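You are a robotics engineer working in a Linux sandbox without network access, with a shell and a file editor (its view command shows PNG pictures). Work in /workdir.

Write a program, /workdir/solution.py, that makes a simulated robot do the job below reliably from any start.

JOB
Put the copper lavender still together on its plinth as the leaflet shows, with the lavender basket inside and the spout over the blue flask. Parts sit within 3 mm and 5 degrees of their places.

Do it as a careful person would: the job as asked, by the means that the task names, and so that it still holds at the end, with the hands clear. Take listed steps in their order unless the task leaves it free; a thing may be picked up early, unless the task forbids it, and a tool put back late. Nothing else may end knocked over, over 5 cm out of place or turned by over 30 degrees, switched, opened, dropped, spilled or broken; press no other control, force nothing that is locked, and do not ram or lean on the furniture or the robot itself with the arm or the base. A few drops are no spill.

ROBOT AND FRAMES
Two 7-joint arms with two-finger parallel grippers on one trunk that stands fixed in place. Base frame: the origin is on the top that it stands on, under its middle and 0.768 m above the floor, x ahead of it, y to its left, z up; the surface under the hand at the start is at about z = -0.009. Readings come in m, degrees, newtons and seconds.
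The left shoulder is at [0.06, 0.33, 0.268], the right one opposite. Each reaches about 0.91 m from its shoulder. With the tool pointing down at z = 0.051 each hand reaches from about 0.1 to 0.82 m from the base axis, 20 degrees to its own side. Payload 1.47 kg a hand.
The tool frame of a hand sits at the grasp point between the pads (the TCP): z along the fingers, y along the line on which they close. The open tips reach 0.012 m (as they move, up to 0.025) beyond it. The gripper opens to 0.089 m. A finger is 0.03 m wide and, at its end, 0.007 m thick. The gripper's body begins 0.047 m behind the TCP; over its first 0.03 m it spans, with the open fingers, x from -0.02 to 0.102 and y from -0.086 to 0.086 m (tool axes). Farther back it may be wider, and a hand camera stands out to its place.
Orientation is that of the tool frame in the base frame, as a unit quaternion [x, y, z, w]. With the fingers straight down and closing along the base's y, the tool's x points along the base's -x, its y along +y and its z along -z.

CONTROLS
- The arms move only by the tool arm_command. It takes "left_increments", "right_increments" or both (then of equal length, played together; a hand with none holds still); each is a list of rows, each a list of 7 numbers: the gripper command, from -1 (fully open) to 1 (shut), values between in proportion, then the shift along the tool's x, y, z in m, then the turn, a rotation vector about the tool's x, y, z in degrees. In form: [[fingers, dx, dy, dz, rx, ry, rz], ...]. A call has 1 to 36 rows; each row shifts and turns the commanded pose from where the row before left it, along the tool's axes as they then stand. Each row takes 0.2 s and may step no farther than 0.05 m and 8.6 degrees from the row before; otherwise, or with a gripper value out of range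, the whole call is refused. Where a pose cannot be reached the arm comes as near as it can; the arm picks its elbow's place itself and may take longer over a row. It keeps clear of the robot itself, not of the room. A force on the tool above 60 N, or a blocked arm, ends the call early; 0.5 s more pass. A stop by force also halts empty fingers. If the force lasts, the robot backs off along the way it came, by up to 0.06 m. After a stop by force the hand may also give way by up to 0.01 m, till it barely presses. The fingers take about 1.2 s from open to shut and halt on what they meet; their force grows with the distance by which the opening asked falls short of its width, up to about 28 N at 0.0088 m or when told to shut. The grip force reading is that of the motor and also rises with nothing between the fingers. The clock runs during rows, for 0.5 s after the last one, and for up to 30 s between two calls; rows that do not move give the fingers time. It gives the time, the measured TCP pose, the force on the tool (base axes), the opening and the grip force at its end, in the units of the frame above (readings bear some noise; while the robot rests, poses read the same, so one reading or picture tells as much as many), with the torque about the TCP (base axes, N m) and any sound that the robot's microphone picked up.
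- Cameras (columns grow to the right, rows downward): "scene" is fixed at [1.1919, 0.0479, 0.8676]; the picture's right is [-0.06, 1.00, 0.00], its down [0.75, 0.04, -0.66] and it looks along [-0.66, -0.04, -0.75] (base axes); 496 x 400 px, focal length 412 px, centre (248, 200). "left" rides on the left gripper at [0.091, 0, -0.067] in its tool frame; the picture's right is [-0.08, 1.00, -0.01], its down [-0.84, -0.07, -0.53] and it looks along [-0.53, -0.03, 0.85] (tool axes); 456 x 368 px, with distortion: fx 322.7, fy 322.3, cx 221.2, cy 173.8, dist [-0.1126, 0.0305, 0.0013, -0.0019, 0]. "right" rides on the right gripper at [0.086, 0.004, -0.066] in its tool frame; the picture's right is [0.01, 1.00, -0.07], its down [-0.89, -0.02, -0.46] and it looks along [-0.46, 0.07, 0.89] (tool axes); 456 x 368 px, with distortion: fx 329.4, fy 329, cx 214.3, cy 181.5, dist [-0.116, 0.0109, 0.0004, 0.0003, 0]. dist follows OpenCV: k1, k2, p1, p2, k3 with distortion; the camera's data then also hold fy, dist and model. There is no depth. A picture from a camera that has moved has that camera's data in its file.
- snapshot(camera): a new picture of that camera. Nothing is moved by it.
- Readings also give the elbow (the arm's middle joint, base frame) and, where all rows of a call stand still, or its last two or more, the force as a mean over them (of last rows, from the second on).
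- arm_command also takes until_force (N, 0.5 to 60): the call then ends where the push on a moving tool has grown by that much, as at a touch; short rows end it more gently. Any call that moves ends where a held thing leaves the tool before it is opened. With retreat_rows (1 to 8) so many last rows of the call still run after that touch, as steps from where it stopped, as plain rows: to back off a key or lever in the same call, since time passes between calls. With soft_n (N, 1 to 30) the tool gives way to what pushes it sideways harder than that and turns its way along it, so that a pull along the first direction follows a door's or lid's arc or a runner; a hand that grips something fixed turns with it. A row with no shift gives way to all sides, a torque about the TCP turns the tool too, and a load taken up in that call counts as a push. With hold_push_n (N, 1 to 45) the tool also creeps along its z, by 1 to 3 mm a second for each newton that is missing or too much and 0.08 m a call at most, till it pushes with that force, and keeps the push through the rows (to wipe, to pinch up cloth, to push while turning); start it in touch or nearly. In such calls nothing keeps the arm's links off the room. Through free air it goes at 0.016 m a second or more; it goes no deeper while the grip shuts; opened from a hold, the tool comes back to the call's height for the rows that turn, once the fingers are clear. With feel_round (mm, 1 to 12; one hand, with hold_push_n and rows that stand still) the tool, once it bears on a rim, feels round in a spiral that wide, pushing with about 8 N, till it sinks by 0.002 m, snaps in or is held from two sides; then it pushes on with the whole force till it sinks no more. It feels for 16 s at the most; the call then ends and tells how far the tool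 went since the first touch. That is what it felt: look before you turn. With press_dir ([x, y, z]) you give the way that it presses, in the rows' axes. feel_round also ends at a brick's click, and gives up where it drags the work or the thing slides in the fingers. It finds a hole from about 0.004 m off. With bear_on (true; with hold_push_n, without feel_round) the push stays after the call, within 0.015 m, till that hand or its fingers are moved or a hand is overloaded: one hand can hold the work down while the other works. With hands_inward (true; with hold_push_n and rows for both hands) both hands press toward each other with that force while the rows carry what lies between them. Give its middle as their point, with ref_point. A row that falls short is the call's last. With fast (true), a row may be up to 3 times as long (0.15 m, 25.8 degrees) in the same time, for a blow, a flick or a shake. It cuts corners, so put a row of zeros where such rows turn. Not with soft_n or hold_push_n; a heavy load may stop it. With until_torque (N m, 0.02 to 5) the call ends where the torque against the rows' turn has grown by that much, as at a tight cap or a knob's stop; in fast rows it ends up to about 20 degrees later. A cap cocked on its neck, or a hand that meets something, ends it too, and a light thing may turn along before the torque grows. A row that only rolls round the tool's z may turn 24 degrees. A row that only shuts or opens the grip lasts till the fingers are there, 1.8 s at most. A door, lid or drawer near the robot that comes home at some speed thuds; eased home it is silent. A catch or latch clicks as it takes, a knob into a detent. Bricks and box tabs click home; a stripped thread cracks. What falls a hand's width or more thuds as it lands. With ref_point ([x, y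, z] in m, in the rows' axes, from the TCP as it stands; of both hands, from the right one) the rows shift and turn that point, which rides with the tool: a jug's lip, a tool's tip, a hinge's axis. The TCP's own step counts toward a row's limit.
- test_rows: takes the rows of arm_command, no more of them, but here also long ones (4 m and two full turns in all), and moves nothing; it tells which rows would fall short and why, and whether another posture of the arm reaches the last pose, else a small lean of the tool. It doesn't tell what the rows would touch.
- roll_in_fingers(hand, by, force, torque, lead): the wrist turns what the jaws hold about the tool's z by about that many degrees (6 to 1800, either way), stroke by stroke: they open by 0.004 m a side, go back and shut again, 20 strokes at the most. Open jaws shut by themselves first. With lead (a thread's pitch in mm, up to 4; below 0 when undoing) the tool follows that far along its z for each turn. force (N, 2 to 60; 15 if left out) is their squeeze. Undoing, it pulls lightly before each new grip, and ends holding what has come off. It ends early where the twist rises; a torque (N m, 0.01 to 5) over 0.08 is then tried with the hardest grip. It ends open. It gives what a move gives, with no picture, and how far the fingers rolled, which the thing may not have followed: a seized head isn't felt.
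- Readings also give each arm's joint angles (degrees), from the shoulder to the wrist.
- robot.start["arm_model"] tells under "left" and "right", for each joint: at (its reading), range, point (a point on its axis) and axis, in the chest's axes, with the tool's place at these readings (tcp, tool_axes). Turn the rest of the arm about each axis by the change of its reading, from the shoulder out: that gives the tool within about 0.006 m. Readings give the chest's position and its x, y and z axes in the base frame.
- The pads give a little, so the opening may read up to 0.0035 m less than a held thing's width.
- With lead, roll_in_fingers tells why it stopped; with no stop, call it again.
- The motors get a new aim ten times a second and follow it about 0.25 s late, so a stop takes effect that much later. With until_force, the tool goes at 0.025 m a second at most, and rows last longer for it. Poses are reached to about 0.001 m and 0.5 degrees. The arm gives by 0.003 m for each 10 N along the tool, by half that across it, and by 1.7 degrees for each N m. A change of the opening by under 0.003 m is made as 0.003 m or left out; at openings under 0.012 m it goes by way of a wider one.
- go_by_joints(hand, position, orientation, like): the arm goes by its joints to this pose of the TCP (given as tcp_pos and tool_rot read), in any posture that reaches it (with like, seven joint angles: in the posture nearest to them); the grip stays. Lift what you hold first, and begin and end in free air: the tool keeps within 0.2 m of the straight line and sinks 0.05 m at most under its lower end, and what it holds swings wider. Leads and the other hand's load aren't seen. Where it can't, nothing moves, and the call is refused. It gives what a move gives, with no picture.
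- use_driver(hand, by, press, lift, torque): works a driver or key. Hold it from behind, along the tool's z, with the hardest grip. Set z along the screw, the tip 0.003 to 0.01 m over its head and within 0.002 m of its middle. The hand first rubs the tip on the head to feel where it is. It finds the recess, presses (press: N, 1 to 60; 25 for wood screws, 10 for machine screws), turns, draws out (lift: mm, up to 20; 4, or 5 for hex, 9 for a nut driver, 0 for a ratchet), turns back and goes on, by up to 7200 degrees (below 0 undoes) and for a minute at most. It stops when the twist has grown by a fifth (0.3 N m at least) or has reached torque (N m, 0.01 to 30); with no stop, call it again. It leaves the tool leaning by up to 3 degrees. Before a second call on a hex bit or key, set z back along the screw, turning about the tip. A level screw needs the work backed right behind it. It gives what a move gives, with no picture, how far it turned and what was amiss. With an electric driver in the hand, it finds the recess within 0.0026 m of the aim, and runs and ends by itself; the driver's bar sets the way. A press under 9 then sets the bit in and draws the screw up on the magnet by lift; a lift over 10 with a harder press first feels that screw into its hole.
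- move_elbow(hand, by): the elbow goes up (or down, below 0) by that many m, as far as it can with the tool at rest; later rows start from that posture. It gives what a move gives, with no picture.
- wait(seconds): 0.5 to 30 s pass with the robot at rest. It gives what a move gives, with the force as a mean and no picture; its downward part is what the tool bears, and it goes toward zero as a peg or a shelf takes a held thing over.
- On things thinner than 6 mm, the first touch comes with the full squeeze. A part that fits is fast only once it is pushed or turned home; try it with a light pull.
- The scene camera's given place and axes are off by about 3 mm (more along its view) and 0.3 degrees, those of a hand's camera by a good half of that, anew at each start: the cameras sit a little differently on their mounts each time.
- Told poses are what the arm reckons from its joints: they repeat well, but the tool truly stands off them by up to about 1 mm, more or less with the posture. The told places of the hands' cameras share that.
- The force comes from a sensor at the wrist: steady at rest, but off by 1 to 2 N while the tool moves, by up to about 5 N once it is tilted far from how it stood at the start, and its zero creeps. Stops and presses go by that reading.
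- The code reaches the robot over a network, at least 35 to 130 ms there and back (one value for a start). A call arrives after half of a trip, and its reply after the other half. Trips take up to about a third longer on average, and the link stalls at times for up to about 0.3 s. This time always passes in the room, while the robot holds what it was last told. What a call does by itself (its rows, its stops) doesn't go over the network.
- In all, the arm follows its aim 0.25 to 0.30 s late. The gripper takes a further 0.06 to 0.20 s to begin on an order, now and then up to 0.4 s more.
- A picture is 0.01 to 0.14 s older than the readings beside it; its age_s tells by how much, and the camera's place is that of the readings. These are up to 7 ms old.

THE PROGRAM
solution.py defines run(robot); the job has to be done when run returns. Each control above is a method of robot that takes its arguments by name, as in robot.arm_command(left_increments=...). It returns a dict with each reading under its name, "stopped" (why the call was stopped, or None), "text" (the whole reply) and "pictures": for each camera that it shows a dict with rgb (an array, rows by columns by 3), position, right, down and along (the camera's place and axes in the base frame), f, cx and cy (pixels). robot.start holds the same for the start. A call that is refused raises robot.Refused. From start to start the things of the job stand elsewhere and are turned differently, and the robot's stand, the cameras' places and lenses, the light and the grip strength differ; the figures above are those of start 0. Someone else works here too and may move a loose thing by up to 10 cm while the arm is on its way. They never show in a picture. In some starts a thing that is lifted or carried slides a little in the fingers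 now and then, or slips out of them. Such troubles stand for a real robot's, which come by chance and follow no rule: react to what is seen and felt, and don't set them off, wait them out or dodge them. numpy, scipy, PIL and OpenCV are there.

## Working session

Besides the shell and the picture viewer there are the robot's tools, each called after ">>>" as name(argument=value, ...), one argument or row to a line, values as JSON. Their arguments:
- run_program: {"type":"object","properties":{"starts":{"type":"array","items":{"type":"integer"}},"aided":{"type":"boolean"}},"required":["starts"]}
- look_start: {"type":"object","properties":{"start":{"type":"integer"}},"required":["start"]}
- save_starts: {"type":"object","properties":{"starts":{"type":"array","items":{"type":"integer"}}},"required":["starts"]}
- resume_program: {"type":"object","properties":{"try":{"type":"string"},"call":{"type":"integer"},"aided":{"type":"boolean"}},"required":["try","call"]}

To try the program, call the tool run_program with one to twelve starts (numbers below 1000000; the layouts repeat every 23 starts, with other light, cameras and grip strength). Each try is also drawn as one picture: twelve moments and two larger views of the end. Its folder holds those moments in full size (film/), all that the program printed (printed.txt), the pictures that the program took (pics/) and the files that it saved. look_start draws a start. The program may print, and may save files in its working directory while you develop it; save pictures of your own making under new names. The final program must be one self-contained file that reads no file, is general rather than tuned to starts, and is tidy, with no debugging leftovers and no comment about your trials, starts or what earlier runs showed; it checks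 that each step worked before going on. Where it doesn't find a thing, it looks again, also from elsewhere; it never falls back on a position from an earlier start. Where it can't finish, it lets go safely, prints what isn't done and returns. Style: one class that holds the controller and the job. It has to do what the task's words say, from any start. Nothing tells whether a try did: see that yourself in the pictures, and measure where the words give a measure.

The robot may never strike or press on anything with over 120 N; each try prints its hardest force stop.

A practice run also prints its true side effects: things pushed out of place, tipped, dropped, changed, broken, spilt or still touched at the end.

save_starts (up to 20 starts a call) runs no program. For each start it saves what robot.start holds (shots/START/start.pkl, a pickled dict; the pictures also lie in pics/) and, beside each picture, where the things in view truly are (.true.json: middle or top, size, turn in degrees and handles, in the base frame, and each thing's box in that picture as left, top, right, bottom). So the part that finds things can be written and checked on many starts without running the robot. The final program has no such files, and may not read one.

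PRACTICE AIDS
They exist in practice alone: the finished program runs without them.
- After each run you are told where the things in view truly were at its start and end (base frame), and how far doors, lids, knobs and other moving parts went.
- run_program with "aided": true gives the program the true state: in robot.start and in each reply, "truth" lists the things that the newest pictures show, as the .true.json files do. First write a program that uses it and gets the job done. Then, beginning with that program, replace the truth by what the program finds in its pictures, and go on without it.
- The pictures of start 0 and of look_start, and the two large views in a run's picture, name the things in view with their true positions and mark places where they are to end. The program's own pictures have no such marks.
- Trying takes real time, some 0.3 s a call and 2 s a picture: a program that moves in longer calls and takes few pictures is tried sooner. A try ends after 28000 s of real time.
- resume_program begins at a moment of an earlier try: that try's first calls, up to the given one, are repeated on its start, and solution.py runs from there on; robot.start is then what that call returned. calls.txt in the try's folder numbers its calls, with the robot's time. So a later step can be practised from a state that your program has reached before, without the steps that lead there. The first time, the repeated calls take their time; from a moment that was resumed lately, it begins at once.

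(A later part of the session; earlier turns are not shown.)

>>> run_program(
  starts=[0,1,12,15],
  aided=true,
)

```text
start 0: the program ran to its end; ended at 1077 s after 692 calls; force stops 0; side effects: none; picture: runs/010_start0/film.png
truly, at the start (base frame, m): spirit burner middle [0.707, -0.016, 0.021], turned -152.0 degrees; iron fire ring middle [0.197, -0.057, 0.028], turned -131.0 degrees; copper boiler middle [0.719, 0.331, 0.043], turned -45.0 degrees; copper column middle [0.381, -0.341, 0.036], turned -176.0 degrees; lavender basket middle [0.612, 0.275, 0.037], turned -4.0 degrees; onion dome middle [0.336, -0.128, 0.043], turned -48.0 degrees; blue essence flask middle [0.63, -0.135, 0.021], turned 126.0 degrees; cooling pot middle [0.264, -0.287, 0.04], turned -44.0 degrees; cooling coil middle [0.681, 0.225, 0.062], turned -110.0 degrees; swan neck pipe middle [0.606, -0.04, 0.059], turned 47.0 degrees; leaflet middle [0.431, 0.451, 0.124], turned 27.0 degrees; still plinth middle [0.472, 0.046, 0.049], turned 47.0 degrees; still parts board middle [0.508, 0.013, 0.032], turned 47.0 degrees
truly, at the end (base frame, m): spirit burner middle [0.409, -0.019, 0.039], turned -121.0 degrees; iron fire ring middle [0.33, 0.208, 0.039], turned -101.0 degrees; copper boiler middle [0.239, 0.258, 0.031], turned -86.0 degrees; copper column middle [0.409, 0.283, 0.02], turned 74.0 degrees; lavender basket middle [0.462, 0.268, 0.015], turned 66.0 degrees; onion dome middle [0.552, 0.393, 0.021], turned 90.0 degrees; blue essence flask middle [0.556, 0.136, 0.046], turned 82.0 degrees; cooling pot middle [0.517, 0.095, 0.127], turned 43.0 degrees; cooling coil middle [0.502, 0.079, 0.153], turned 43.0 degrees; swan neck pipe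 middle [0.606, -0.04, 0.059], turned 47.0 degrees; leaflet middle [0.426, 0.469, 0.124], turned 23.0 degrees
truly, parts that move: brown carton back bottom flap turns from 90 (shut) to 0 (open) degrees: 0 at the start, 0 to 0 on the way, 0 at the end
Trying again: the pipe is no longer where it was.
Trying again: the pipe is no longer where it was.
Trying again: the pipe is no longer where it was.
Trying again: the pipe is no longer where it was.
Trying again: the pipe is no longer where it was.
Trying again: the pipe is no longer where it was.
Trying again: the pipe is no longer where it was.
Trying again: the pipe is no longer where it was.
Trying again: the pipe is no longer where it was.
Trying again: the pipe is no longer where it was.
Trying again: the pipe is no longer where it was.
Trying again: the pipe is no longer where it was.
Giving up: too many tries were needed for the pipe. Not done: pipe.

start 1: the program ran to its end; ended at 217 s after 88 calls; force stops 0; side effects: none; picture: runs/010_start1/film.png
truly, at the start (base frame, m): spirit burner middle [0.725, 0.103, 0.022], turned 90.0 degrees; iron fire ring middle [0.241, -0.082, 0.031], turned -166.0 degrees; copper boiler middle [0.658, 0.418, 0.043], turned -31.0 degrees; copper column middle [0.222, -0.318, 0.037], turned 101.0 degrees; lavender basket middle [0.764, 0.241, 0.037], turned -76.0 degrees; onion dome middle [0.385, -0.319, 0.043], turned 31.0 degrees; blue essence flask middle [0.483, -0.165, 0.029], turned 71.0 degrees; cooling pot middle [0.294, -0.218, 0.04], turned 39.0 degrees; cooling coil middle [0.549, 0.244, 0.061], turned 113.0 degrees; swan neck pipe middle [0.565, -0.023, 0.059], turned 50.0 degrees; still plinth middle [0.425, 0.055, 0.049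], turned 50.0 degrees; still parts board middle [0.463, 0.024, 0.032], turned 50.0 degrees; leaflet middle [0.42, 0.482, 0.127], turned 40.0 degrees
truly, at the end (base frame, m): spirit burner middle [0.725, 0.103, 0.022], turned 90.0 degrees; iron fire ring middle [0.241, -0.082, 0.031], turned -166.0 degrees; copper boiler middle [0.658, 0.418, 0.043], turned -31.0 degrees; copper column middle [0.222, -0.318, 0.037], turned 101.0 degrees; lavender basket middle [0.764, 0.241, 0.037], turned -76.0 degrees; onion dome middle [0.385, -0.319, 0.043], turned 31.0 degrees; blue essence flask middle [0.483, -0.165, 0.029], turned 71.0 degrees; cooling pot middle [0.294, -0.218, 0.04], turned 39.0 degrees; cooling coil middle [0.549, 0.244, 0.061], turned 113.0 degrees; swan neck pipe middle [0.565, -0.023, 0.059], turned 50.0 degrees; leaflet middle [0.42, 0.482, 0.127], turned 40.0 degrees; pestle middle [0.229, -0.538, 0.074], turned 107.0 degrees
Trying again: no clear way was found for the left hand.
Trying again: no clear way was found for the left hand.
Trying again: no clear way was found for the left hand.
Trying again: no clear way was found for the left hand.
Trying again: no clear way was found for the left hand.
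Trying again: no clear way was found for the left hand.
Trying again: no clear way was found for the left hand.
Trying again: no clear way was found for the left hand.
Trying again: no clear way was found for the left hand.
Trying again: no clear way was found for the left hand.
Trying again: no clear way was found for the left hand.
Trying again: no clear way was found for the left hand.
Giving up: too many tries were needed for the burner. Not done: burner, fire ring, boiler, column, basket, dome, flask, cooling pot, coil, pipe.

start 12: the program ran to its end; ended at 1046 s after 647 calls; force stops 0; side effects: none; picture: runs/010_start12/film.png
truly, at the start (base frame, m): spirit burner middle [0.651, 0.189, 0.022], turned 142.0 degrees; iron fire ring middle [0.418, -0.263, 0.031], turned -51.0 degrees; copper boiler middle [0.398, 0.309, 0.043], turned -130.0 degrees; copper column middle [0.693, -0.294, 0.037], turned 2.0 degrees; lavender basket middle [0.678, 0.348, 0.037], turned -101.0 degrees; onion dome middle [0.665, -0.396, 0.043], turned -11.0 degrees; blue essence flask middle [0.689, -0.205, 0.029], turned 70.0 degrees; cooling pot middle [0.522, -0.441, 0.04], turned -20.0 degrees; cooling coil middle [0.463, 0.215, 0.061], turned -56.0 degrees; swan neck pipe middle [0.644, 0.004, 0.058], turned 92.0 degrees; still plinth middle [0.492, -0.031, 0.049], turned 92.0 degrees; leaflet middle [0.239, 0.242, 0.127], turned 91.0 degrees; still parts board middle [0.54, -0.029, 0.032], turned 92.0 degrees
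truly, at the end (base frame, m): iron fire ring middle [0.496, -0.121, 0.048], turned -61.0 degrees; copper boiler middle [0.496, -0.121, 0.101], turned 175.0 degrees; copper column middle [0.497, -0.121, 0.158], turned -41.0 degrees; lavender basket middle [0.497, -0.121, 0.173], turned -44.0 degrees; onion dome middle [0.498, -0.121, 0.215], turned 24.0 degrees; blue essence flask middle [0.488, 0.088, 0.045], turned 76.0 degrees; cooling pot middle [0.491, 0.033, 0.122], turned 92.0 degrees; cooling coil middle [0.493, 0.012, 0.147], turned 90.0 degrees; swan neck pipe middle [0.495, -0.055, 0.237], turned 93.0 degrees; leaflet middle [0.239, 0.242, 0.127], turned 91.0 degrees
truly, parts that move: brown carton back wall turns from 90 (shut) to 0 (open) degrees: 178 at the start, 178 to 178 on the way, 178 at the end; brown carton back bottom flap turns from 90 (shut) to 0 (open) degrees: 0 at the start, 0 to 0 on the way, 0 at the end
Trying again: the burner slipped out of the fingers.
Trying again: the cooling pot slipped out of the fingers.
Trying again: no place was found to look from.
Trying again: no place was found to look from.
Trying again: no place was found to look from.

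start 15: the program ran to its end; ended at 627 s after 334 calls; force stops 0; side effects: none; picture: runs/010_start15/film.png
truly, at the start (base frame, m): spirit burner middle [0.698, 0.041, 0.027], turned -124.0 degrees; iron fire ring middle [0.258, -0.147, 0.036], turned -68.0 degrees; copper boiler middle [0.624, 0.331, 0.049], turned -153.0 degrees; copper column middle [0.288, -0.411, 0.042], turned -179.0 degrees; lavender basket middle [0.823, 0.189, 0.043], turned -1.0 degrees; onion dome middle [0.436, -0.33, 0.049], turned 106.0 degrees; blue essence flask middle [0.504, -0.223, 0.034], turned 122.0 degrees; cooling pot middle [0.195, -0.269, 0.046], turned -76.0 degrees; cooling coil middle [0.64, 0.178, 0.068], turned 104.0 degrees; swan neck pipe middle [0.584, -0.068, 0.065], turned 50.0 degrees; still plinth middle [0.445, 0.011, 0.055], turned 50.0 degrees; still parts board middle [0.483, -0.02, 0.038], turned 50.0 degrees; leaflet middle [0.434, 0.473, 0.13], turned 39.0 degrees
truly, at the end (base frame, m): iron fire ring middle [0.386, -0.06, 0.054], turned 16.0 degrees; copper boiler middle [0.385, -0.06, 0.11], turned 151.0 degrees; copper column middle [0.286, -0.404, 0.042], turned -156.0 degrees; lavender basket middle [0.823, 0.189, 0.043], turned -1.0 degrees; onion dome middle [0.436, -0.33, 0.049], turned 106.0 degrees; blue essence flask middle [0.504, -0.223, 0.034], turned 122.0 degrees; cooling pot middle [0.195, -0.269, 0.046], turned -76.0 degrees; cooling coil middle [0.64, 0.178, 0.068], turned 104.0 degrees; swan neck pipe middle [0.584, -0.068, 0.065], turned 50.0 degrees; leaflet middle [0.434, 0.473, 0.13], turned 39.0 degrees
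truly, parts that move: brown carton back wall turns from 90 (shut) to 0 (open) degrees: 178 at the start, 178 to 178 on the way, 178 at the end; brown carton front bottom flap turns from 90 (shut) to 0 (open) degrees: 0 at the start, 0 to 0 on the way, 0 at the end; brown carton back bottom flap turns from 90 (shut) to 0 (open) degrees: 0 at the start, 0 to 0 on the way, 0 at the end; brown carton right wall turns from 90 (shut) to 0 (open) degrees: 2 at the start, 2 to 2 on the way, 2 at the end
Trying again: the column slipped out of the fingers.
Trying again: the fire ring was not found.
Trying again: no clear way was found for the right hand.
Trying again: no clear way was found for the right hand.
Trying again: no clear way was found for the right hand.
Trying again: no clear way was found for the right hand.
Trying again: no clear way was found for the right hand.
Trying again: no clear way was found for the right hand.
Trying again: no clear way was found for the right hand.
Trying again: no clear way was found for the right hand.
Trying again: no clear way was found for the right hand.
Giving up: too many tries were needed for the fire ring. Not done: fire ring, column, basket, dome, flask, cooling pot, coil, pipe.
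```

```bash
cd /workdir && wc -l src/*.py dev/*.py && cat src/00_head.py src/10_shapes.py
```

```text
    90 src/00_head.py
   346 src/10_shapes.py
   100 src/20_pictures.py
   120 src/30_arm.py
   378 src/40_class.py
   125 src/41_seeing.py
   161 src/42_finding.py
   150 src/43_track.py
   193 src/45_job.py
     5 dev/aid.py
    76 dev/base.py
     4 dev/build.py
   144 dev/calib.py
    33 dev/collect.py
    59 dev/hooks.py
    53 dev/lab.py
    15 dev/mont.py
     9 dev/t.py
     4 dev/t2.py
    54 dev/tune.py
    41 dev/util.py
  2160 total
"""Builds the copper lavender still on its plinth with a two-armed robot.

Every part has a small geometric model. Its pose is found by laying the model's
outline on the edges in the camera pictures; grasps and paths are planned against
those poses, and each part is seated by touch and then checked by eye.
"""
from collections import Counter
from functools import cache
from types import SimpleNamespace

import cv2
import numpy as np
from scipy.interpolate import CubicSpline
from scipy.spatial import cKDTree
from scipy.spatial.transform import Rotation

HANDS = ("left", "right")
UP = np.array([0.0, 0.0, 1.0])
MM = 0.001


# ---------------------------------------------------------------- poses

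def unit(v):
    return v / np.maximum(np.linalg.norm(v, axis=-1, keepdims=True), 1e-12)


def frame(place=(0, 0, 0), axes=None):
    """A pose as a 4 x 4 matrix."""
    pose = np.eye(4)
    pose[:3, 3] = place
    if axes is not None:
        pose[:3, :3] = axes
    return pose


def turn(axis, degrees):
    return frame(axes=Rotation.from_euler(axis, degrees, degrees=True).as_matrix())


def turn_about(pivot, rotvec):
    axes = Rotation.from_rotvec(rotvec).as_matrix()
    return frame(pivot - axes @ pivot, axes)


def inverse(pose):
    return np.linalg.inv(pose)


def moved(pose, points):
    return np.asarray(points) @ pose[:3, :3].T + pose[:3, 3]


def tilt_of(pose):
    return np.degrees(np.arccos(np.clip(pose[2, 2], -1, 1)))


def yaw_of(pose):
    return np.degrees(np.arctan2(pose[1, 0], pose[0, 0]))


def angle_between(a, b):
    cosine = (np.sum(a[:3, :3] * b[:3, :3]) - 1) / 2
    return np.degrees(np.arccos(np.clip(cosine, -1, 1)))


def grid(*axes):
    return np.stack(np.meshgrid(*axes, indexing="ij"), -1).reshape(-1, len(axes))


def along_line(a, b, step):
    """Points spread evenly between a and b, about a step apart."""
    count = max(1, round(np.linalg.norm(b - a) / step))
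    return a + (np.arange(count)[:, None] + 0.5) / count * (b - a)


def along_path(path, step):
    """Points spread evenly along a polyline, and its direction at each."""
    sides = np.diff(path, axis=0)
    lengths = np.r_[0, np.cumsum(np.linalg.norm(sides, axis=1))]
    gone = along_line(lengths[:1], lengths[-1:], step)
    side = np.searchsorted(lengths, gone[:, 0]) - 1
    return path[side] + (gone - lengths[side, None]) * unit(sides[side]), unit(sides[side])


def doubt_of(level, rise, tilt, yaw):
    """A pose's covariance from its spread in mm (level, rise) and degrees (tilt, yaw)."""
    return np.diag(np.r_[np.array([level, level, rise]) * MM, np.radians([tilt, tilt, yaw])] ** 2)


# ---------------------------------------------------------------- shapes
# In mm at nominal size, with the origin under the middle of the foot.

def lathe(paint, profile, at=(0, 0), lines="creases"):
    """A turned piece; its closed (radius, height) profile runs anticlockwise.

    lines tells what to look for in pictures: all "creases", the "contour" or just the "flanks".
    """
    profile = np.array(profile, float)
    radius, top = profile.max(0)
    solid = np.zeros((int(top * 4) + 4, int(radius * 4) + 4), np.uint8)
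    cv2.fillPoly(solid, [np.int32(profile * 4)], 1)
    at = np.array([*at, 0.0])
    return SimpleNamespace(kind="lathe", paint=paint, profile=profile, at=at, solid=solid > 0,
                           lines=lines, low=at + [-radius, -radius, profile[:, 1].min()],
                           high=at + [radius, radius, top])


def tube(paint, radius, path):
    return SimpleNamespace(kind="tube", paint=paint, radius=radius, path=np.array(path, float))


def box(paint, low, high):
    return SimpleNamespace(kind="box", paint=paint, low=np.array(low, float),
                           high=np.array(high, float))


def sleeve(paint, inner, outer, foot, top, **options):
    return lathe(paint, [(inner, foot), (outer, foot), (outer, top), (inner, top)], **options)


def seat(x, inner, outer, foot, top):
    """A low brass rim with a chamfer inside."""
    return lathe("brass", [(inner, foot), (outer, foot), (outer, top), (inner + 1.5, top),
                           (inner, top - 1.5)], (x, 0), "contour")


def curve(*knots):
    """A smooth run of points through the knots."""
    length = np.r_[0, np.cumsum(np.linalg.norm(np.diff(knots, axis=0), axis=1))]
    between = np.interp(np.arange(0, len(knots) - 0.9, 0.5), np.arange(len(knots)), length)
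    return list(CubicSpline(length, knots)(between))


def helix(radius, degrees, foot, top):
    """A run of points that rises anticlockwise through that angle and ends on the x axis."""
    angles = np.radians(np.linspace(-degrees, 0, 25))
    return list(np.c_[radius * np.cos(angles), radius * np.sin(angles), np.linspace(foot, top, 25)])


FIRE_X, STAND_X, FLASK_X = -91.2, 43.2, 120.0
DECK_Z, STAND_Z = 16.3, 84.1
PIPE_HALF = 67.2
BOARD = box("slate", (-430.6, -210.3, -11.7), (430.6, 114.0, 0))
PLINTH = box("wood", (-157.1, -66.15, 0), (157.1, 66.15, DECK_Z))
PIPE_REST = (28.7, -153.5, 3.7)
PEGS = [(PIPE_REST[0] + side * PIPE_HALF, PIPE_REST[1]) for side in (-1, 1)]
LEAFLET_LEAN = 31.0

# The spout and the coil's lead-in show which way these otherwise round parts are turned.
POINTERS = {
    "cooling pot": tube("brass", 3, [(37, 0, 18), (70, 0, 14.2), (75, 0, 13.4), (76.9, 0, 10),
                                     (76.9, 0, 4)]),
    "coil": tube("copper", 2.7, [(28.9, 0, 55.4), (25.1, 11.6, 55.1), (11.1, 9.8, 62), (0, 0, 67.9)]),
}

SHAPES = {
    "station": [
        BOARD, PLINTH,
        seat(FIRE_X, 25.1, 27.4, DECK_Z, 22.6),
        seat(FIRE_X, 48.0, 50.8, DECK_Z, 23.4),
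        seat(FLASK_X, 20.5, 22.7, DECK_Z, 22.6),
        seat(STAND_X, 37.8, 40.9, STAND_Z, 89.5),
        lathe("wood", [(0, DECK_Z), (26.6, DECK_Z), (14.3, 25), (14.3, 72), (40.9, 78.3),
                       (40.9, STAND_Z), (0, STAND_Z)], (STAND_X, 0), "contour"),
        sleeve("wood", 7.3, 12.1, 0, 66.9, at=PEGS[0]),
        sleeve("wood", 7.3, 12.1, 0, 14.6, at=PEGS[1])],
    "leaflet": [box("paper", (-210, 0, 0), (210, 2, 299))],
    "burner": [
        lathe("brass", [(0, 0), (23.9, 0), (23.9, 18.1), (6.8, 21.1), (6.8, 29.1), (0, 29.1)]),
        sleeve("paper", 0, 3.1, 29.1, 34.2, lines="contour")],
    "fire ring": [sleeve("iron", 43.1, 46.1, 0, 51.8, lines="contour")],
    "boiler": [
        lathe("copper", [(0, 0), (41, 0), (41, 7),
                         *curve((46.8, 7), (51.8, 17), (53.3, 29), (49.2, 42), (39.8, 53), (28.2, 60.5)),
                         (28.2, 77.1), (25.5, 77.1), (25.5, 57.8), (49, 30), (36, 3), (0, 3)])],
    "column": [
        lathe("copper", [(0, 0), (22.8, 0), (22.8, 10.3), (27.4, 10.3), (27.4, 55), (28.3, 60),
                         (28.3, 64), (25.6, 64), (23.6, 59), (23.6, 12.5), (0, 12.5)])],
    "basket": [
        sleeve("lavender", 0, 22.55, 0, 31.5, lines="contour"),
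        lathe("brass", [(0, 31.5), (2.5, 31.5), (2.5, 46.5), (6.3, 49.5), (6.3, 62.9), (5, 65.4),
                        (0, 65.4)], lines="contour")],
    "dome": [
        lathe("copper", [(0, 0), (22.7, 0), (22.7, 11.5),
                         *curve((29, 11.5), (34.2, 20), (36, 29), (31.2, 40), (19.1, 51), (10.9, 60)),
                         (11, 76.7), (8.5, 76.7), (5.8, 73.4), (5.8, 64), (0, 64)])],
    "flask": [
        lathe("blue", [(0, 0), (18.9, 0), (18.9, 27.5), (11.2, 37.4), (12, 47.4), (8.2, 47.4),
                       (8.2, 20), (0, 20)])],
    "cooling pot": [
        lathe("copper", [(0, 0), (36.2, 0), (36.2, 62), (37.4, 68), (37.4, 71.6), (34.5, 71.6),
                         (34.1, 2.3), (0, 2.3)]),
        POINTERS["cooling pot"]],
    "coil": [
        sleeve("copper", 26.9, 31.5, 0, 46, lines="flanks"),
        tube("copper", 2.7, helix(28.9, 320, 47, 55.4)),
        tube("copper", 2.7, [(0, 0, 67.9), (0, 0, 98)]),
        lathe("brass", [(0, 95.8), (10.9, 100.8), (10.9, 115.5), (8.4, 115.5), (5.8, 112),
                        (5.8, 100.2), (0, 100.2)]),
        POINTERS["coil"]],
    "pipe": [
        tube("copper", 5.3, [(-PIPE_HALF, 0, 52),
                             *curve((-PIPE_HALF, 0, 70), (-66.4, 0, 82), (-61.2, 0, 90.4), (-49, 0, 96)),
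                             *curve((55, 0, 75.1), (63.9, 0, 68), (67.7, 0, 55), (PIPE_HALF, 0, 30)),
                             (PIPE_HALF, 0, 0)])],
}


def profile_sides(piece):
    """Start, end and outward normal of each side of a lathe's profile."""
    start, end = piece.profile, np.roll(piece.profile, -1, 0)
    return start, end, unit(end - start)[:, ::-1] * [1, -1]


def swept(pairs, angles):
    """(radius, height) pairs carried round the z axis."""
    radius, height = np.asarray(pairs, float).T
    return np.stack(np.broadcast_arrays(radius * np.cos(angles), radius * np.sin(angles), height), -1)


def round_angles(radius, step):
    return np.linspace(0, 2 * np.pi, max(6, round(2 * np.pi * radius / step)), endpoint=False)


def lathe_outline(piece, eye, step):
    eye = eye - piece.at
    reach, bearing = max(np.hypot(*eye[:2]), 1e-6), np.arctan2(eye[1], eye[0])
    starts, ends, normals = profile_sides(piece)
    for start, end, normal, before in zip(starts, ends, normals, np.roll(normals, 1, 0)):
        if start[0] > 0 and piece.lines != "flanks":
            angles = round_angles(start[0], step)
            across, rise = reach * np.cos(angles - bearing) - start[0], eye[2] - start[1]
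            faces = [side[0] * across + side[1] * rise > 0 for side in (before, normal)]
            creased = piece.lines == "creases" and before @ normal < 0.85
            angles = angles[faces[0] | faces[1] if creased else faces[0] ^ faces[1]]
            yield (swept(start, angles) + piece.at, swept((1, 0), angles + np.pi / 2),
                   swept(unit(before + normal), angles))
        if abs(normal[0]) > 1e-3:
            cosine = (start[0] - normal[1] * (eye[2] - start[1]) / normal[0]) / reach
            if abs(cosine) < 1:
                for angle in bearing + np.arccos(cosine) * np.array([-1, 1]):
                    yield (swept(along_line(start, end, step), angle) + piece.at,
                           swept(unit(end - start), angle), swept(normal, angle))


def tube_outline(piece, eye, step):
    points, tangents = along_path(piece.path, step)
    sideways = unit(np.cross(tangents, eye - points))
    for out in (sideways, -sideways):
        yield points + piece.radius * out, tangents, out


def box_outline(piece, eye, step):
    middle, half = (piece.low + piece.high) / 2, (piece.high - piece.low) / 2
    for axis, way in enumerate(np.eye(3)):
        for signs in grid((-1, 1), (-1, 1)):
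            out = np.insert(signs, axis, 0)
            if np.any(out * (eye - middle) > half):
                edge = middle + out * half
                yield along_line(edge - way * half, edge + way * half, 2 * step), way, unit(out)


def outline(pieces, eye, step):
    """Points, tangents and outward normals of the edges that may show from the eye."""
    tracers = {"lathe": lathe_outline, "tube": tube_outline, "box": box_outline}
    runs = [np.broadcast_arrays(*run) for piece in pieces
            for run in tracers[piece.kind](piece, eye, step)]
    return [np.vstack(column) for column in zip(*runs)]


def piece_skin(piece, step):
    if piece.kind == "lathe":
        for start, end, normal in zip(*profile_sides(piece)):
            for pair in along_line(start, end, step) if start[0] + end[0] > 0 else ():
                angles = round_angles(pair[0], step)
                yield swept(pair, angles) + piece.at, swept(normal, angles)
    elif piece.kind == "tube":
        points, tangents = along_path(piece.path, step)
        across = np.linalg.svd(tangents[:, None])[2][:, 1:]
        for way in swept((1, 0), round_angles(piece.radius, step))[:, :2]:
            yield points + piece.radius * way @ across, way @ across
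    else:
        ticks = [np.linspace(a, b, int((b - a) / step / 2) + 2) for a, b in zip(piece.low, piece.high)]
        for axis, way in enumerate(np.eye(3)):
            for end, out in ((0, -way), (-1, way)):
                yield grid(*ticks[:axis], ticks[axis][[end]], *ticks[axis + 1:]), out


def skin(pieces, step):
    """Points all over the pieces, with their normals and paints."""
    runs = [(*np.broadcast_arrays(*run), np.full(len(run[0]), piece.paint))
            for piece in pieces for run in piece_skin(piece, step)]
    return [np.concatenate(column) for column in zip(*runs)]


SKINS = {name: skin(pieces, 4.0) for name, pieces in SHAPES.items()}
HEIGHT = {name: points[:, 2].max() for name, (points, _, _) in SKINS.items()}


@cache
def probes(name):
    """Points just within a thing, their paints, and points just off it, in a shuffled order."""
    points, normals, paints = SKINS[name]
    if name == "leaflet":
        on_rim = normals[:, 1] == 0
        points, normals, paints = points[on_rim], 3 * normals[on_rim], paints[on_rim]
    outward = np.sum(normals * unit(points - [0, 0, HEIGHT[name] / 2]), 1) > -0.2
    chosen = np.random.default_rng(0).permutation(np.flatnonzero(outward | (name == "pipe")))[:90]
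    return (points - 1.5 * normals)[chosen], paints[chosen], (points + 7 * normals)[chosen]


@cache
def attitudes(name, upset):
    """The ways a thing may be turned on a top: standing, or else leaning, lying or upended."""
    yaws = [turn("z", yaw) for yaw in range(0, 360, 10 if name in ("pipe", "leaflet") else 20)]
    if not upset:
        return yaws if name == "pipe" else [np.eye(4)]
    if name == "leaflet":
        return [yaw @ turn("x", -LEAFLET_LEAN) for yaw in yaws]
    if name == "pipe":
        return [yaw @ turn("x", tip) for yaw in yaws for tip in (-90, -55, 55, 90)]
    return ([yaw @ turn("y", 20) for yaw in yaws[::3]] + [yaw @ turn("y", 50) for yaw in yaws[::2]]
            + [yaw @ turn("y", tip) for yaw in yaws for tip in (85, 115)] + [turn("y", 180)])


def beyond(piece, places):
    """How far places lie outside of a box's footprint; below zero within it."""
    return np.maximum(piece.low - places, places - piece.high)[..., :2].max(-1)


def ray_span(low, high, points, rays):
    """How far along each ray it enters and leaves a box; it misses where enter > leave."""
    rays = np.where(np.abs(rays) < 1e-9, 1e-9, rays)
    a, b = (low - points) / rays, (high - points) / rays
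    return np.minimum(a, b).max(-1).clip(0), np.maximum(a, b).min(-1)


def hidden_by(pieces, points, eye):
    """Which points the pieces hide from the eye. Thin tubes hide nothing."""
    rays = unit(eye - points)
    hidden = np.zeros(len(points), bool)
    for piece in pieces:
        if piece.kind == "tube":
            continue
        top = piece.high - (3 * UP if piece.kind == "box" else 0)
        enter, leave = ray_span(piece.low, top, points, rays)
        hit = np.flatnonzero((enter < leave) & ~hidden)
        if piece.kind == "lathe" and len(hit):
            far = np.linspace(enter[hit], leave[hit], int((leave - enter)[hit].max() / 1.5) + 2)
            x, y, z = (points[hit, k] - piece.at[k] + far * rays[hit, k] for k in range(3))
            column = np.minimum(np.hypot(x, y) * 4, piece.solid.shape[1] - 1)
            hit = hit[piece.solid[(z * 4).astype(int), column.astype(int)].any(0)]
        hidden[hit] = True
    return hidden


def finger_tip(opening):
    """How far the finger tips reach beyond the TCP; they swing on 55 mm links."""
    return np.sqrt(0.055 ** 2 - (opening / 2 - 0.009) ** 2) - 0.030


def hand_boxes(opening):
    """Low and high corners, in the tool frame, of boxes that enclose a hand."""
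    tip, pad = finger_tip(opening), opening / 2
    boxes = [((-0.024, -0.058, -0.077), (0.024, 0.058, -0.047)),
             ((-0.042, -0.058, -0.170), (0.042, 0.058, -0.077)),
             ((0.0, -0.030, -0.120), (0.120, 0.030, -0.050))]
    for thickness, back, front in ((0.007, tip - 0.009, tip), (0.012, tip - 0.04, tip - 0.009),
                                   (0.028, tip - 0.055, tip - 0.04), (0.05, -0.08, tip - 0.055)):
        outer = min(pad + thickness, 0.086)
        boxes += [((-0.0155, pad, back), (0.0155, outer, front)),
                  ((-0.0155, -outer, back), (0.0155, -pad, front))]
    return np.array(boxes)


@cache
def hand_skin(opening_mm):
    """Points on a hand in its tool frame, closest together on the fingers."""
    steps = (6, 8, 8, 2, 2, 3, 3, 5, 5, 6, 6)
    return MM * np.vstack([skin([box("hand", *corners / MM)], step)[0]
                           for corners, step in zip(hand_boxes(opening_mm * MM), steps)])


# ---------------------------------------------------------------- the job's data

def grip(width, height, depth, floor, lean, cost=0.0, spare=24, at=(0, 0), yaws=None):
    """A family of grasps, in the part's nominal mm.

    The pads close on that width at that height, depth back from their tips, which stay above
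    floor. The hand may lean by so many degrees about its closing line and comes in with spare
    more than the width. A round part is taken from any side, at is then turned along.
    """
    return SimpleNamespace(width=width, height=height, depth=depth, floor=floor, lean=lean,
                           cost=cost, spare=spare, at=at, yaws=yaws)


def part(x, z, on, sink, *grips):
    """Where a part belongs, what it rests on, how far it goes down into that and how to take it."""
    return SimpleNamespace(place=(x, 0, z), on=on, sink=sink, grips=grips)


BOILER_Z = DECK_Z + 45.0
COLUMN_Z = BOILER_Z + 65.5
COIL_Z = STAND_Z + 3.0

# In the leaflet's order.
PARTS = {
    "burner": part(FIRE_X, DECK_Z, "station", 7, grip(47.4, 13.5, 4.5, 9, 130)),
    "fire ring": part(FIRE_X, DECK_Z, "station", 35, grip(5.9, 40, 14, 22, 45, at=(0, 43.3))),
    "boiler": part(FIRE_X, BOILER_Z, "fire ring", 9, grip(55.8, 69, 7, 62, 55)),
    "column": part(FIRE_X, COLUMN_Z, "boiler", 12, grip(55.8, 46, 14, 20, 130)),
    "basket": part(FIRE_X, COLUMN_Z + 12.5, "column", 52,
                   grip(13.3, 60, 5.5, 54.5, 30), grip(45, 18, 8, 4, 130, cost=3)),
    "dome": part(FIRE_X, COLUMN_Z + 53, "column", 26,
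                 grip(21.5, 69, 7, 61.5, 30), grip(72, 29, 9, 14, 130, cost=3)),
    "flask": part(FLASK_X, DECK_Z, "station", 7, grip(37.5, 20, 8, 9, 130)),
    "cooling pot": part(STAND_X, STAND_Z, "station", 6,
                        grip(72.5, 54, 14, 28, 130, yaws=range(60, 301, 15))),
    "coil": part(STAND_X, COIL_Z, "cooling pot", 69,
                 grip(21.6, 108, 9, 80, 45), grip(62, 30, 10, 4, 130, cost=3)),
    "pipe": part(FIRE_X + PIPE_HALF, COIL_Z + 102, "coil", 18,
                 grip(10.6, 86, 10, 60, 30, yaws=(0, 180)),
                 grip(10.6, 50, 2, 25, 90, cost=6, at=(PIPE_HALF, 0), yaws=(90, 270))),
}
KEYED = ("cooling pot", "coil", "pipe")
ALLOWED_SHIFT, ALLOWED_ANGLE = 3 * MM, 5.0

# The plainest things come first, so that they are not mistaken for the others.
SEARCH_ORDER = ("leaflet", "flask", "basket", "burner", "fire ring", "boiler", "cooling pot", "dome",
                "coil", "column", "pipe")

# Where a part that will not go down into its seat is tried next, in mm from the aim.
NUDGES = [(0, 0), (0, 0), (2, 0), (-2, 0), (0, 2), (0, -2), (3, 3), (-3, -3), (3, -3), (-3, 3)]
```

```bash
cd /workdir && cat src/20_pictures.py src/30_arm.py
```

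```text
# ---------------------------------------------------------------- pictures

CLEAR_EDGE = 0.02
POOR_MATCH, FAIR_MATCH = 0.3, 0.42

# Mean and spread of each paint's log colours, taken against those of the slate board.
PAINTS = {
    "slate": ((0, 0, -0.15), (0.08, 0.05, 0.35)),
    "paper": ((0.11, 0.02, 0.35), (0.08, 0.05, 0.3)),
    "iron": ((0.09, 0.02, -1.5), (0.1, 0.07, 0.4)),
    "wood": ((0.5, 0.06, -0.7), (0.2, 0.12, 0.5)),
    "copper": ((0.98, 0.08, -0.55), (0.33, 0.15, 0.6)),
    "inner copper": ((1.6, 0.7, -0.7), (0.4, 0.35, 0.5)),
    "brass": ((1.0, -0.45, -0.4), (0.42, 0.2, 0.65)),
    "blue": ((-0.64, 0.28, -0.66), (0.25, 0.1, 0.45)),
    "lavender": ((-0.19, 0.46, -0.45), (0.11, 0.14, 0.4)),
}


def project(view, points):
    """Array coordinates (column, row) of points of the base frame in a view."""
    local = moved(inverse(view.pose), points)
    depth = np.maximum(local[..., 2], 1e-3)
    x, y = local[..., 0] / depth, local[..., 1] / depth
    k1, k2, p1, p2, k3 = view.dist
    r = np.minimum(x * x + y * y, 2.0)
    gain = 1 + r * (k1 + r * (k2 + r * k3))
    bent = np.stack([x * gain + 2 * p1 * x * y + p2 * (r + 2 * x * x),
                     y * gain + 2 * p2 * x * y + p1 * (r + 2 * y * y)], -1)
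    return np.where(r[..., None] < 2.0, bent * view.focal + view.centre, -1e3)


def in_frame(view, pixels, margin=3):
    return np.all((pixels > margin) & (pixels < view.size - 1 - margin), -1)


def sample(image, pixels, how=cv2.INTER_LINEAR):
    """The image's values at any array of pixels; zero outside of it."""
    flat = pixels.reshape(-1, 2).astype(np.float32)
    sheet = np.resize(flat, (len(flat) // 1024 + 1, 1024, 2))
    values = cv2.remap(image, sheet, None, how).reshape(-1, *image.shape[2:])
    return values[:len(flat)].reshape(*pixels.shape[:-1], *image.shape[2:])


def log_colours(rgb):
    """Warmth, purpleness and brightness on a log scale, where a colour cast only adds."""
    smooth = cv2.GaussianBlur(np.asarray(rgb, np.float32), (0, 0), 0.7)
    red, green, blue = np.log(smooth + 10).transpose(2, 0, 1)
    return np.dstack([red - blue, red + blue - 2 * green, (red + green + blue) / 3])


def paint_shares(colours, paints):
    """For each paint, a picture of how likely each pixel is to show it."""
    odds = {paint: (1 + np.sum(((colours - mean) / spread) ** 2, 2) / 12) ** -7.5 / np.prod(spread)
            for paint, (mean, spread) in paints.items()}
    total = sum(odds.values()) + 0.05
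    odds["copper"] += odds["inner copper"] + 0.4 * odds["wood"]
    return {paint: np.float32(odd / total) for paint, odd in odds.items()}


def edge_field(rgb):
    """The squared colour gradient, with its angle doubled so that its sign drops out."""
    smooth = cv2.GaussianBlur(np.asarray(rgb, np.float32), (0, 0), 0.7)
    grey = smooth.mean(2)
    level = cv2.GaussianBlur(grey, (0, 0), 6)[..., None] + 25
    toned = smooth - 0.65 * grey[..., None]
    dx, dy = (cv2.Scharr(toned, -1, *order) / 32 / level for order in ((1, 0), (0, 1)))
    return np.dstack([(dx * dx - dy * dy).sum(2), (2 * dx * dy).sum(2)]) / CLEAR_EDGE ** 2


def doubled(normals):
    x, y = normals[..., 0], normals[..., 1]
    return np.stack([x * x - y * y, 2 * x * y], -1)


def nearest_edges(view, pixels, normals, spread):
    """For outline pixels: the offset along the normal to the likely edge, and the trust in it."""
    step = max(0.5, spread / 5)
    half = int((2.5 * spread + 1) / step)
    offsets = np.arange(-half, half + 1) * step
    line = pixels[:, None] + offsets[:, None] * normals[:, None]
    side = normals[:, None, ::-1] * [1, -1]
    field = sum(sample(view.edges, line + k * side, cv2.INTER_CUBIC) for k in (-1, 0, 1)) / 3
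    strength = np.sqrt(np.maximum((field * doubled(normals)[:, None]).sum(2), 0))
    before, here, after = strength[:, :-2], strength[:, 1:-1], strength[:, 2:]
    peak = (here > before) & (here >= after)
    bend = np.where(peak, 2 * here - before - after, 1)
    where = offsets[1:-1] + step * peak * (after - before) / (2 * bend)
    weight = peak * here ** 2 / (1 + here ** 2) * np.exp(-0.25 * (where / spread) ** 2)
    offset = (weight ** 2 * where).sum(1) / ((weight ** 2).sum(1) + 1e-9)
    return offset, weight.max(1)


def on_edges(view, pixels, normals, spread):
    """From 0 to 1, how well each outline pixel lies on an edge that runs its way."""
    field = sample(view.edges, pixels)
    aligned = np.sum(field * doubled(normals), 1) / (np.linalg.norm(field, axis=1) + 0.3)
    return nearest_edges(view, pixels, normals, spread)[1] * np.maximum(aligned, 0) ** 4


# ---------------------------------------------------------------- arms

FULL_OPENING = 0.089
RELEASE = 0.010
HOVER = 0.015
APPROACH = 0.07
FINGERS_DOWN = frame(axes=np.diag([-1.0, 1.0, -1.0]))
JOINT_LOW = np.array([-150, -85, -120, 34, -150, -75, -163])
JOINT_HIGH = np.array([150, 100, 120, 166, 150, 150, 163])
MAST = [(0, 0, 0.05, 0.07)] + [(-0.16 * up, 0, 0.1 + up, 0.025) for up in np.arange(0, 0.8, 0.03)]


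def hand_attitude(heading, lean):
    """Fingers down and the camera facing the heading; lean tips the fingers that way."""
    return turn("z", heading) @ turn("y", -lean) @ FINGERS_DOWN


def parking(hand):
    side = 1 if hand == "left" else -1
    return frame((0.32, 0.52 * side, 0.42)) @ hand_attitude(180 + 35 * side, 0)


def other_hand(hand):
    return HANDS[hand == "left"]


def arm_from(model, chest, hand):
    points = moved(chest, model["point"])
    return SimpleNamespace(
        at=np.array(model["at"]), points=points, shoulder=points[0],
        axes=unit(np.array(model["axis"])) @ chest[:3, :3].T,
        tool=chest @ frame(model["tcp"], Rotation.from_matrix(model["tool_axes"]).as_matrix().T),
        mirror=np.array([-1, 1, -1, 1, -1, 1, -1]) if hand == "left" else np.ones(7))


def forward(arm, joints):
    """Tool poses, joint points and joint axes for rows of joint angles."""
    angles = np.radians(np.atleast_2d(joints) - arm.at)
    turned, shift = np.tile(np.eye(3), (len(angles), 1, 1)), np.zeros((len(angles), 3))
    points, axes = [], []
    for point, axis, angle in zip(arm.points, arm.axes, angles.T[..., None, None]):
        points.append(turned @ point + shift)
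        axes.append(turned @ axis)
        cross = np.cross(np.eye(3), axis)
        turned = turned @ (np.eye(3) + np.sin(angle) * cross + (1 - np.cos(angle)) * (cross @ cross))
        shift = points[-1] - turned @ point
    motion = np.tile(np.eye(4), (len(angles), 1, 1))
    motion[:, :3, :3], motion[:, :3, 3] = turned, shift
    return motion @ arm.tool, np.stack(points, 1), np.stack(axes, 1)


def solve(arm, tools, seed=None):
    """Joint angles with the elbow up for tool poses, and which poses are reached."""
    tools = np.asarray(tools)
    joints = np.tile([0.0, 10, 0, 110, 0, 60, 0], (len(tools), 1))
    if seed is None:
        wrist = tools[:, :3, 3] - 0.247 * tools[:, :3, 2] - arm.shoulder
        joints[:, 0] = np.degrees(np.arctan2(wrist[:, 1], wrist[:, 0]))
        heading = np.degrees(np.arctan2(-tools[:, 0, 1], tools[:, 1, 1]))
        joints[:, 6] = (joints[:, 0] - heading) % 360 - 180
        joints *= arm.mirror
    else:
        joints[:] = seed
    busy = np.arange(len(tools))
    for _ in range(18):
        reached, points, axes = forward(arm, joints[busy])
        twist = tools[busy, :3, :3] @ reached[:, :3, :3].transpose(0, 2, 1)
        miss = np.hstack([tools[busy, :3, 3] - reached[:, :3, 3],
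                          0.3 * Rotation.from_matrix(twist).as_rotvec()])
        rates = np.concatenate([np.cross(axes, reached[:, None, :3, 3] - points), 0.3 * axes], 2)
        square = rates.transpose(0, 2, 1) @ rates + 2e-4 * np.eye(6)
        step = np.degrees(rates @ np.linalg.solve(square, miss[..., None]))[..., 0]
        step *= 20 / np.abs(step).max(1, keepdims=True).clip(20)
        unsolved = np.linalg.norm(miss, axis=1) > 1e-4
        busy = busy[unsolved]
        joints[busy] = np.clip(joints[busy] + step[unsolved], JOINT_LOW, JOINT_HIGH)
        if not len(busy):
            break
    return joints, ~np.isin(np.arange(len(tools)), busy)


def strain(joints):
    """A cost for postures that are twisted, folded up or stretched out."""
    _, lift, swivel, elbow, roll, _, spin = np.moveaxis(joints, -1, 0)
    return ((spin / 150) ** 4 + (roll / 90) ** 2 + (swivel / 70) ** 2
            + (np.maximum(55 - elbow, 0) / 15) ** 2 + (np.maximum(elbow - 152, 0) / 10) ** 2
            + (np.maximum(-50 - lift, 0) / 25) ** 2)


def arm_balls(arm, joints):
    """Balls (x, y, z, radius) round the links: 4 upper arm, 8 forearm, then wrist and hand."""
    tools, points, axes = forward(arm, joints)
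    shoulder, elbow, wrist = points[:, 0], points[:, 3], points[:, 4]
    forearm = axes[:, 4] * np.sum((elbow - wrist) * axes[:, 4], 1, keepdims=True)
    balls = [(shoulder + share * (elbow - shoulder), 0.075) for share in (0.25, 0.5, 0.75, 1)]
    balls += [(wrist + share * forearm, 0.058) for share in np.linspace(1, 0.125, 8)]
    balls += [(wrist, 0.07)]
    balls += [(tools[:, :3, 3] - back * tools[:, :3, 2], 0.052) for back in (0.26, 0.22, 0.18)]
    return np.stack([np.c_[centre, np.full(len(centre), radius)] for centre, radius in balls], 1)


def ball_gap(points, balls):
    """The distance from each point to the nearest of the balls."""
    squared = (np.sum(points ** 2, -1)[..., None] - 2 * points @ balls[:, :3].T
               + np.sum(balls[:, :3] ** 2, 1))
    return (np.sqrt(np.abs(squared)) - balls[:, 3]).min(-1)


def backed(tool, distance):
    return tool @ frame((0, 0, -distance))


def lifted(pose, height):
    return frame(UP * height) @ pose


class Mishap(Exception):
    """A step did not work out; the text tells what was seen or felt."""
```

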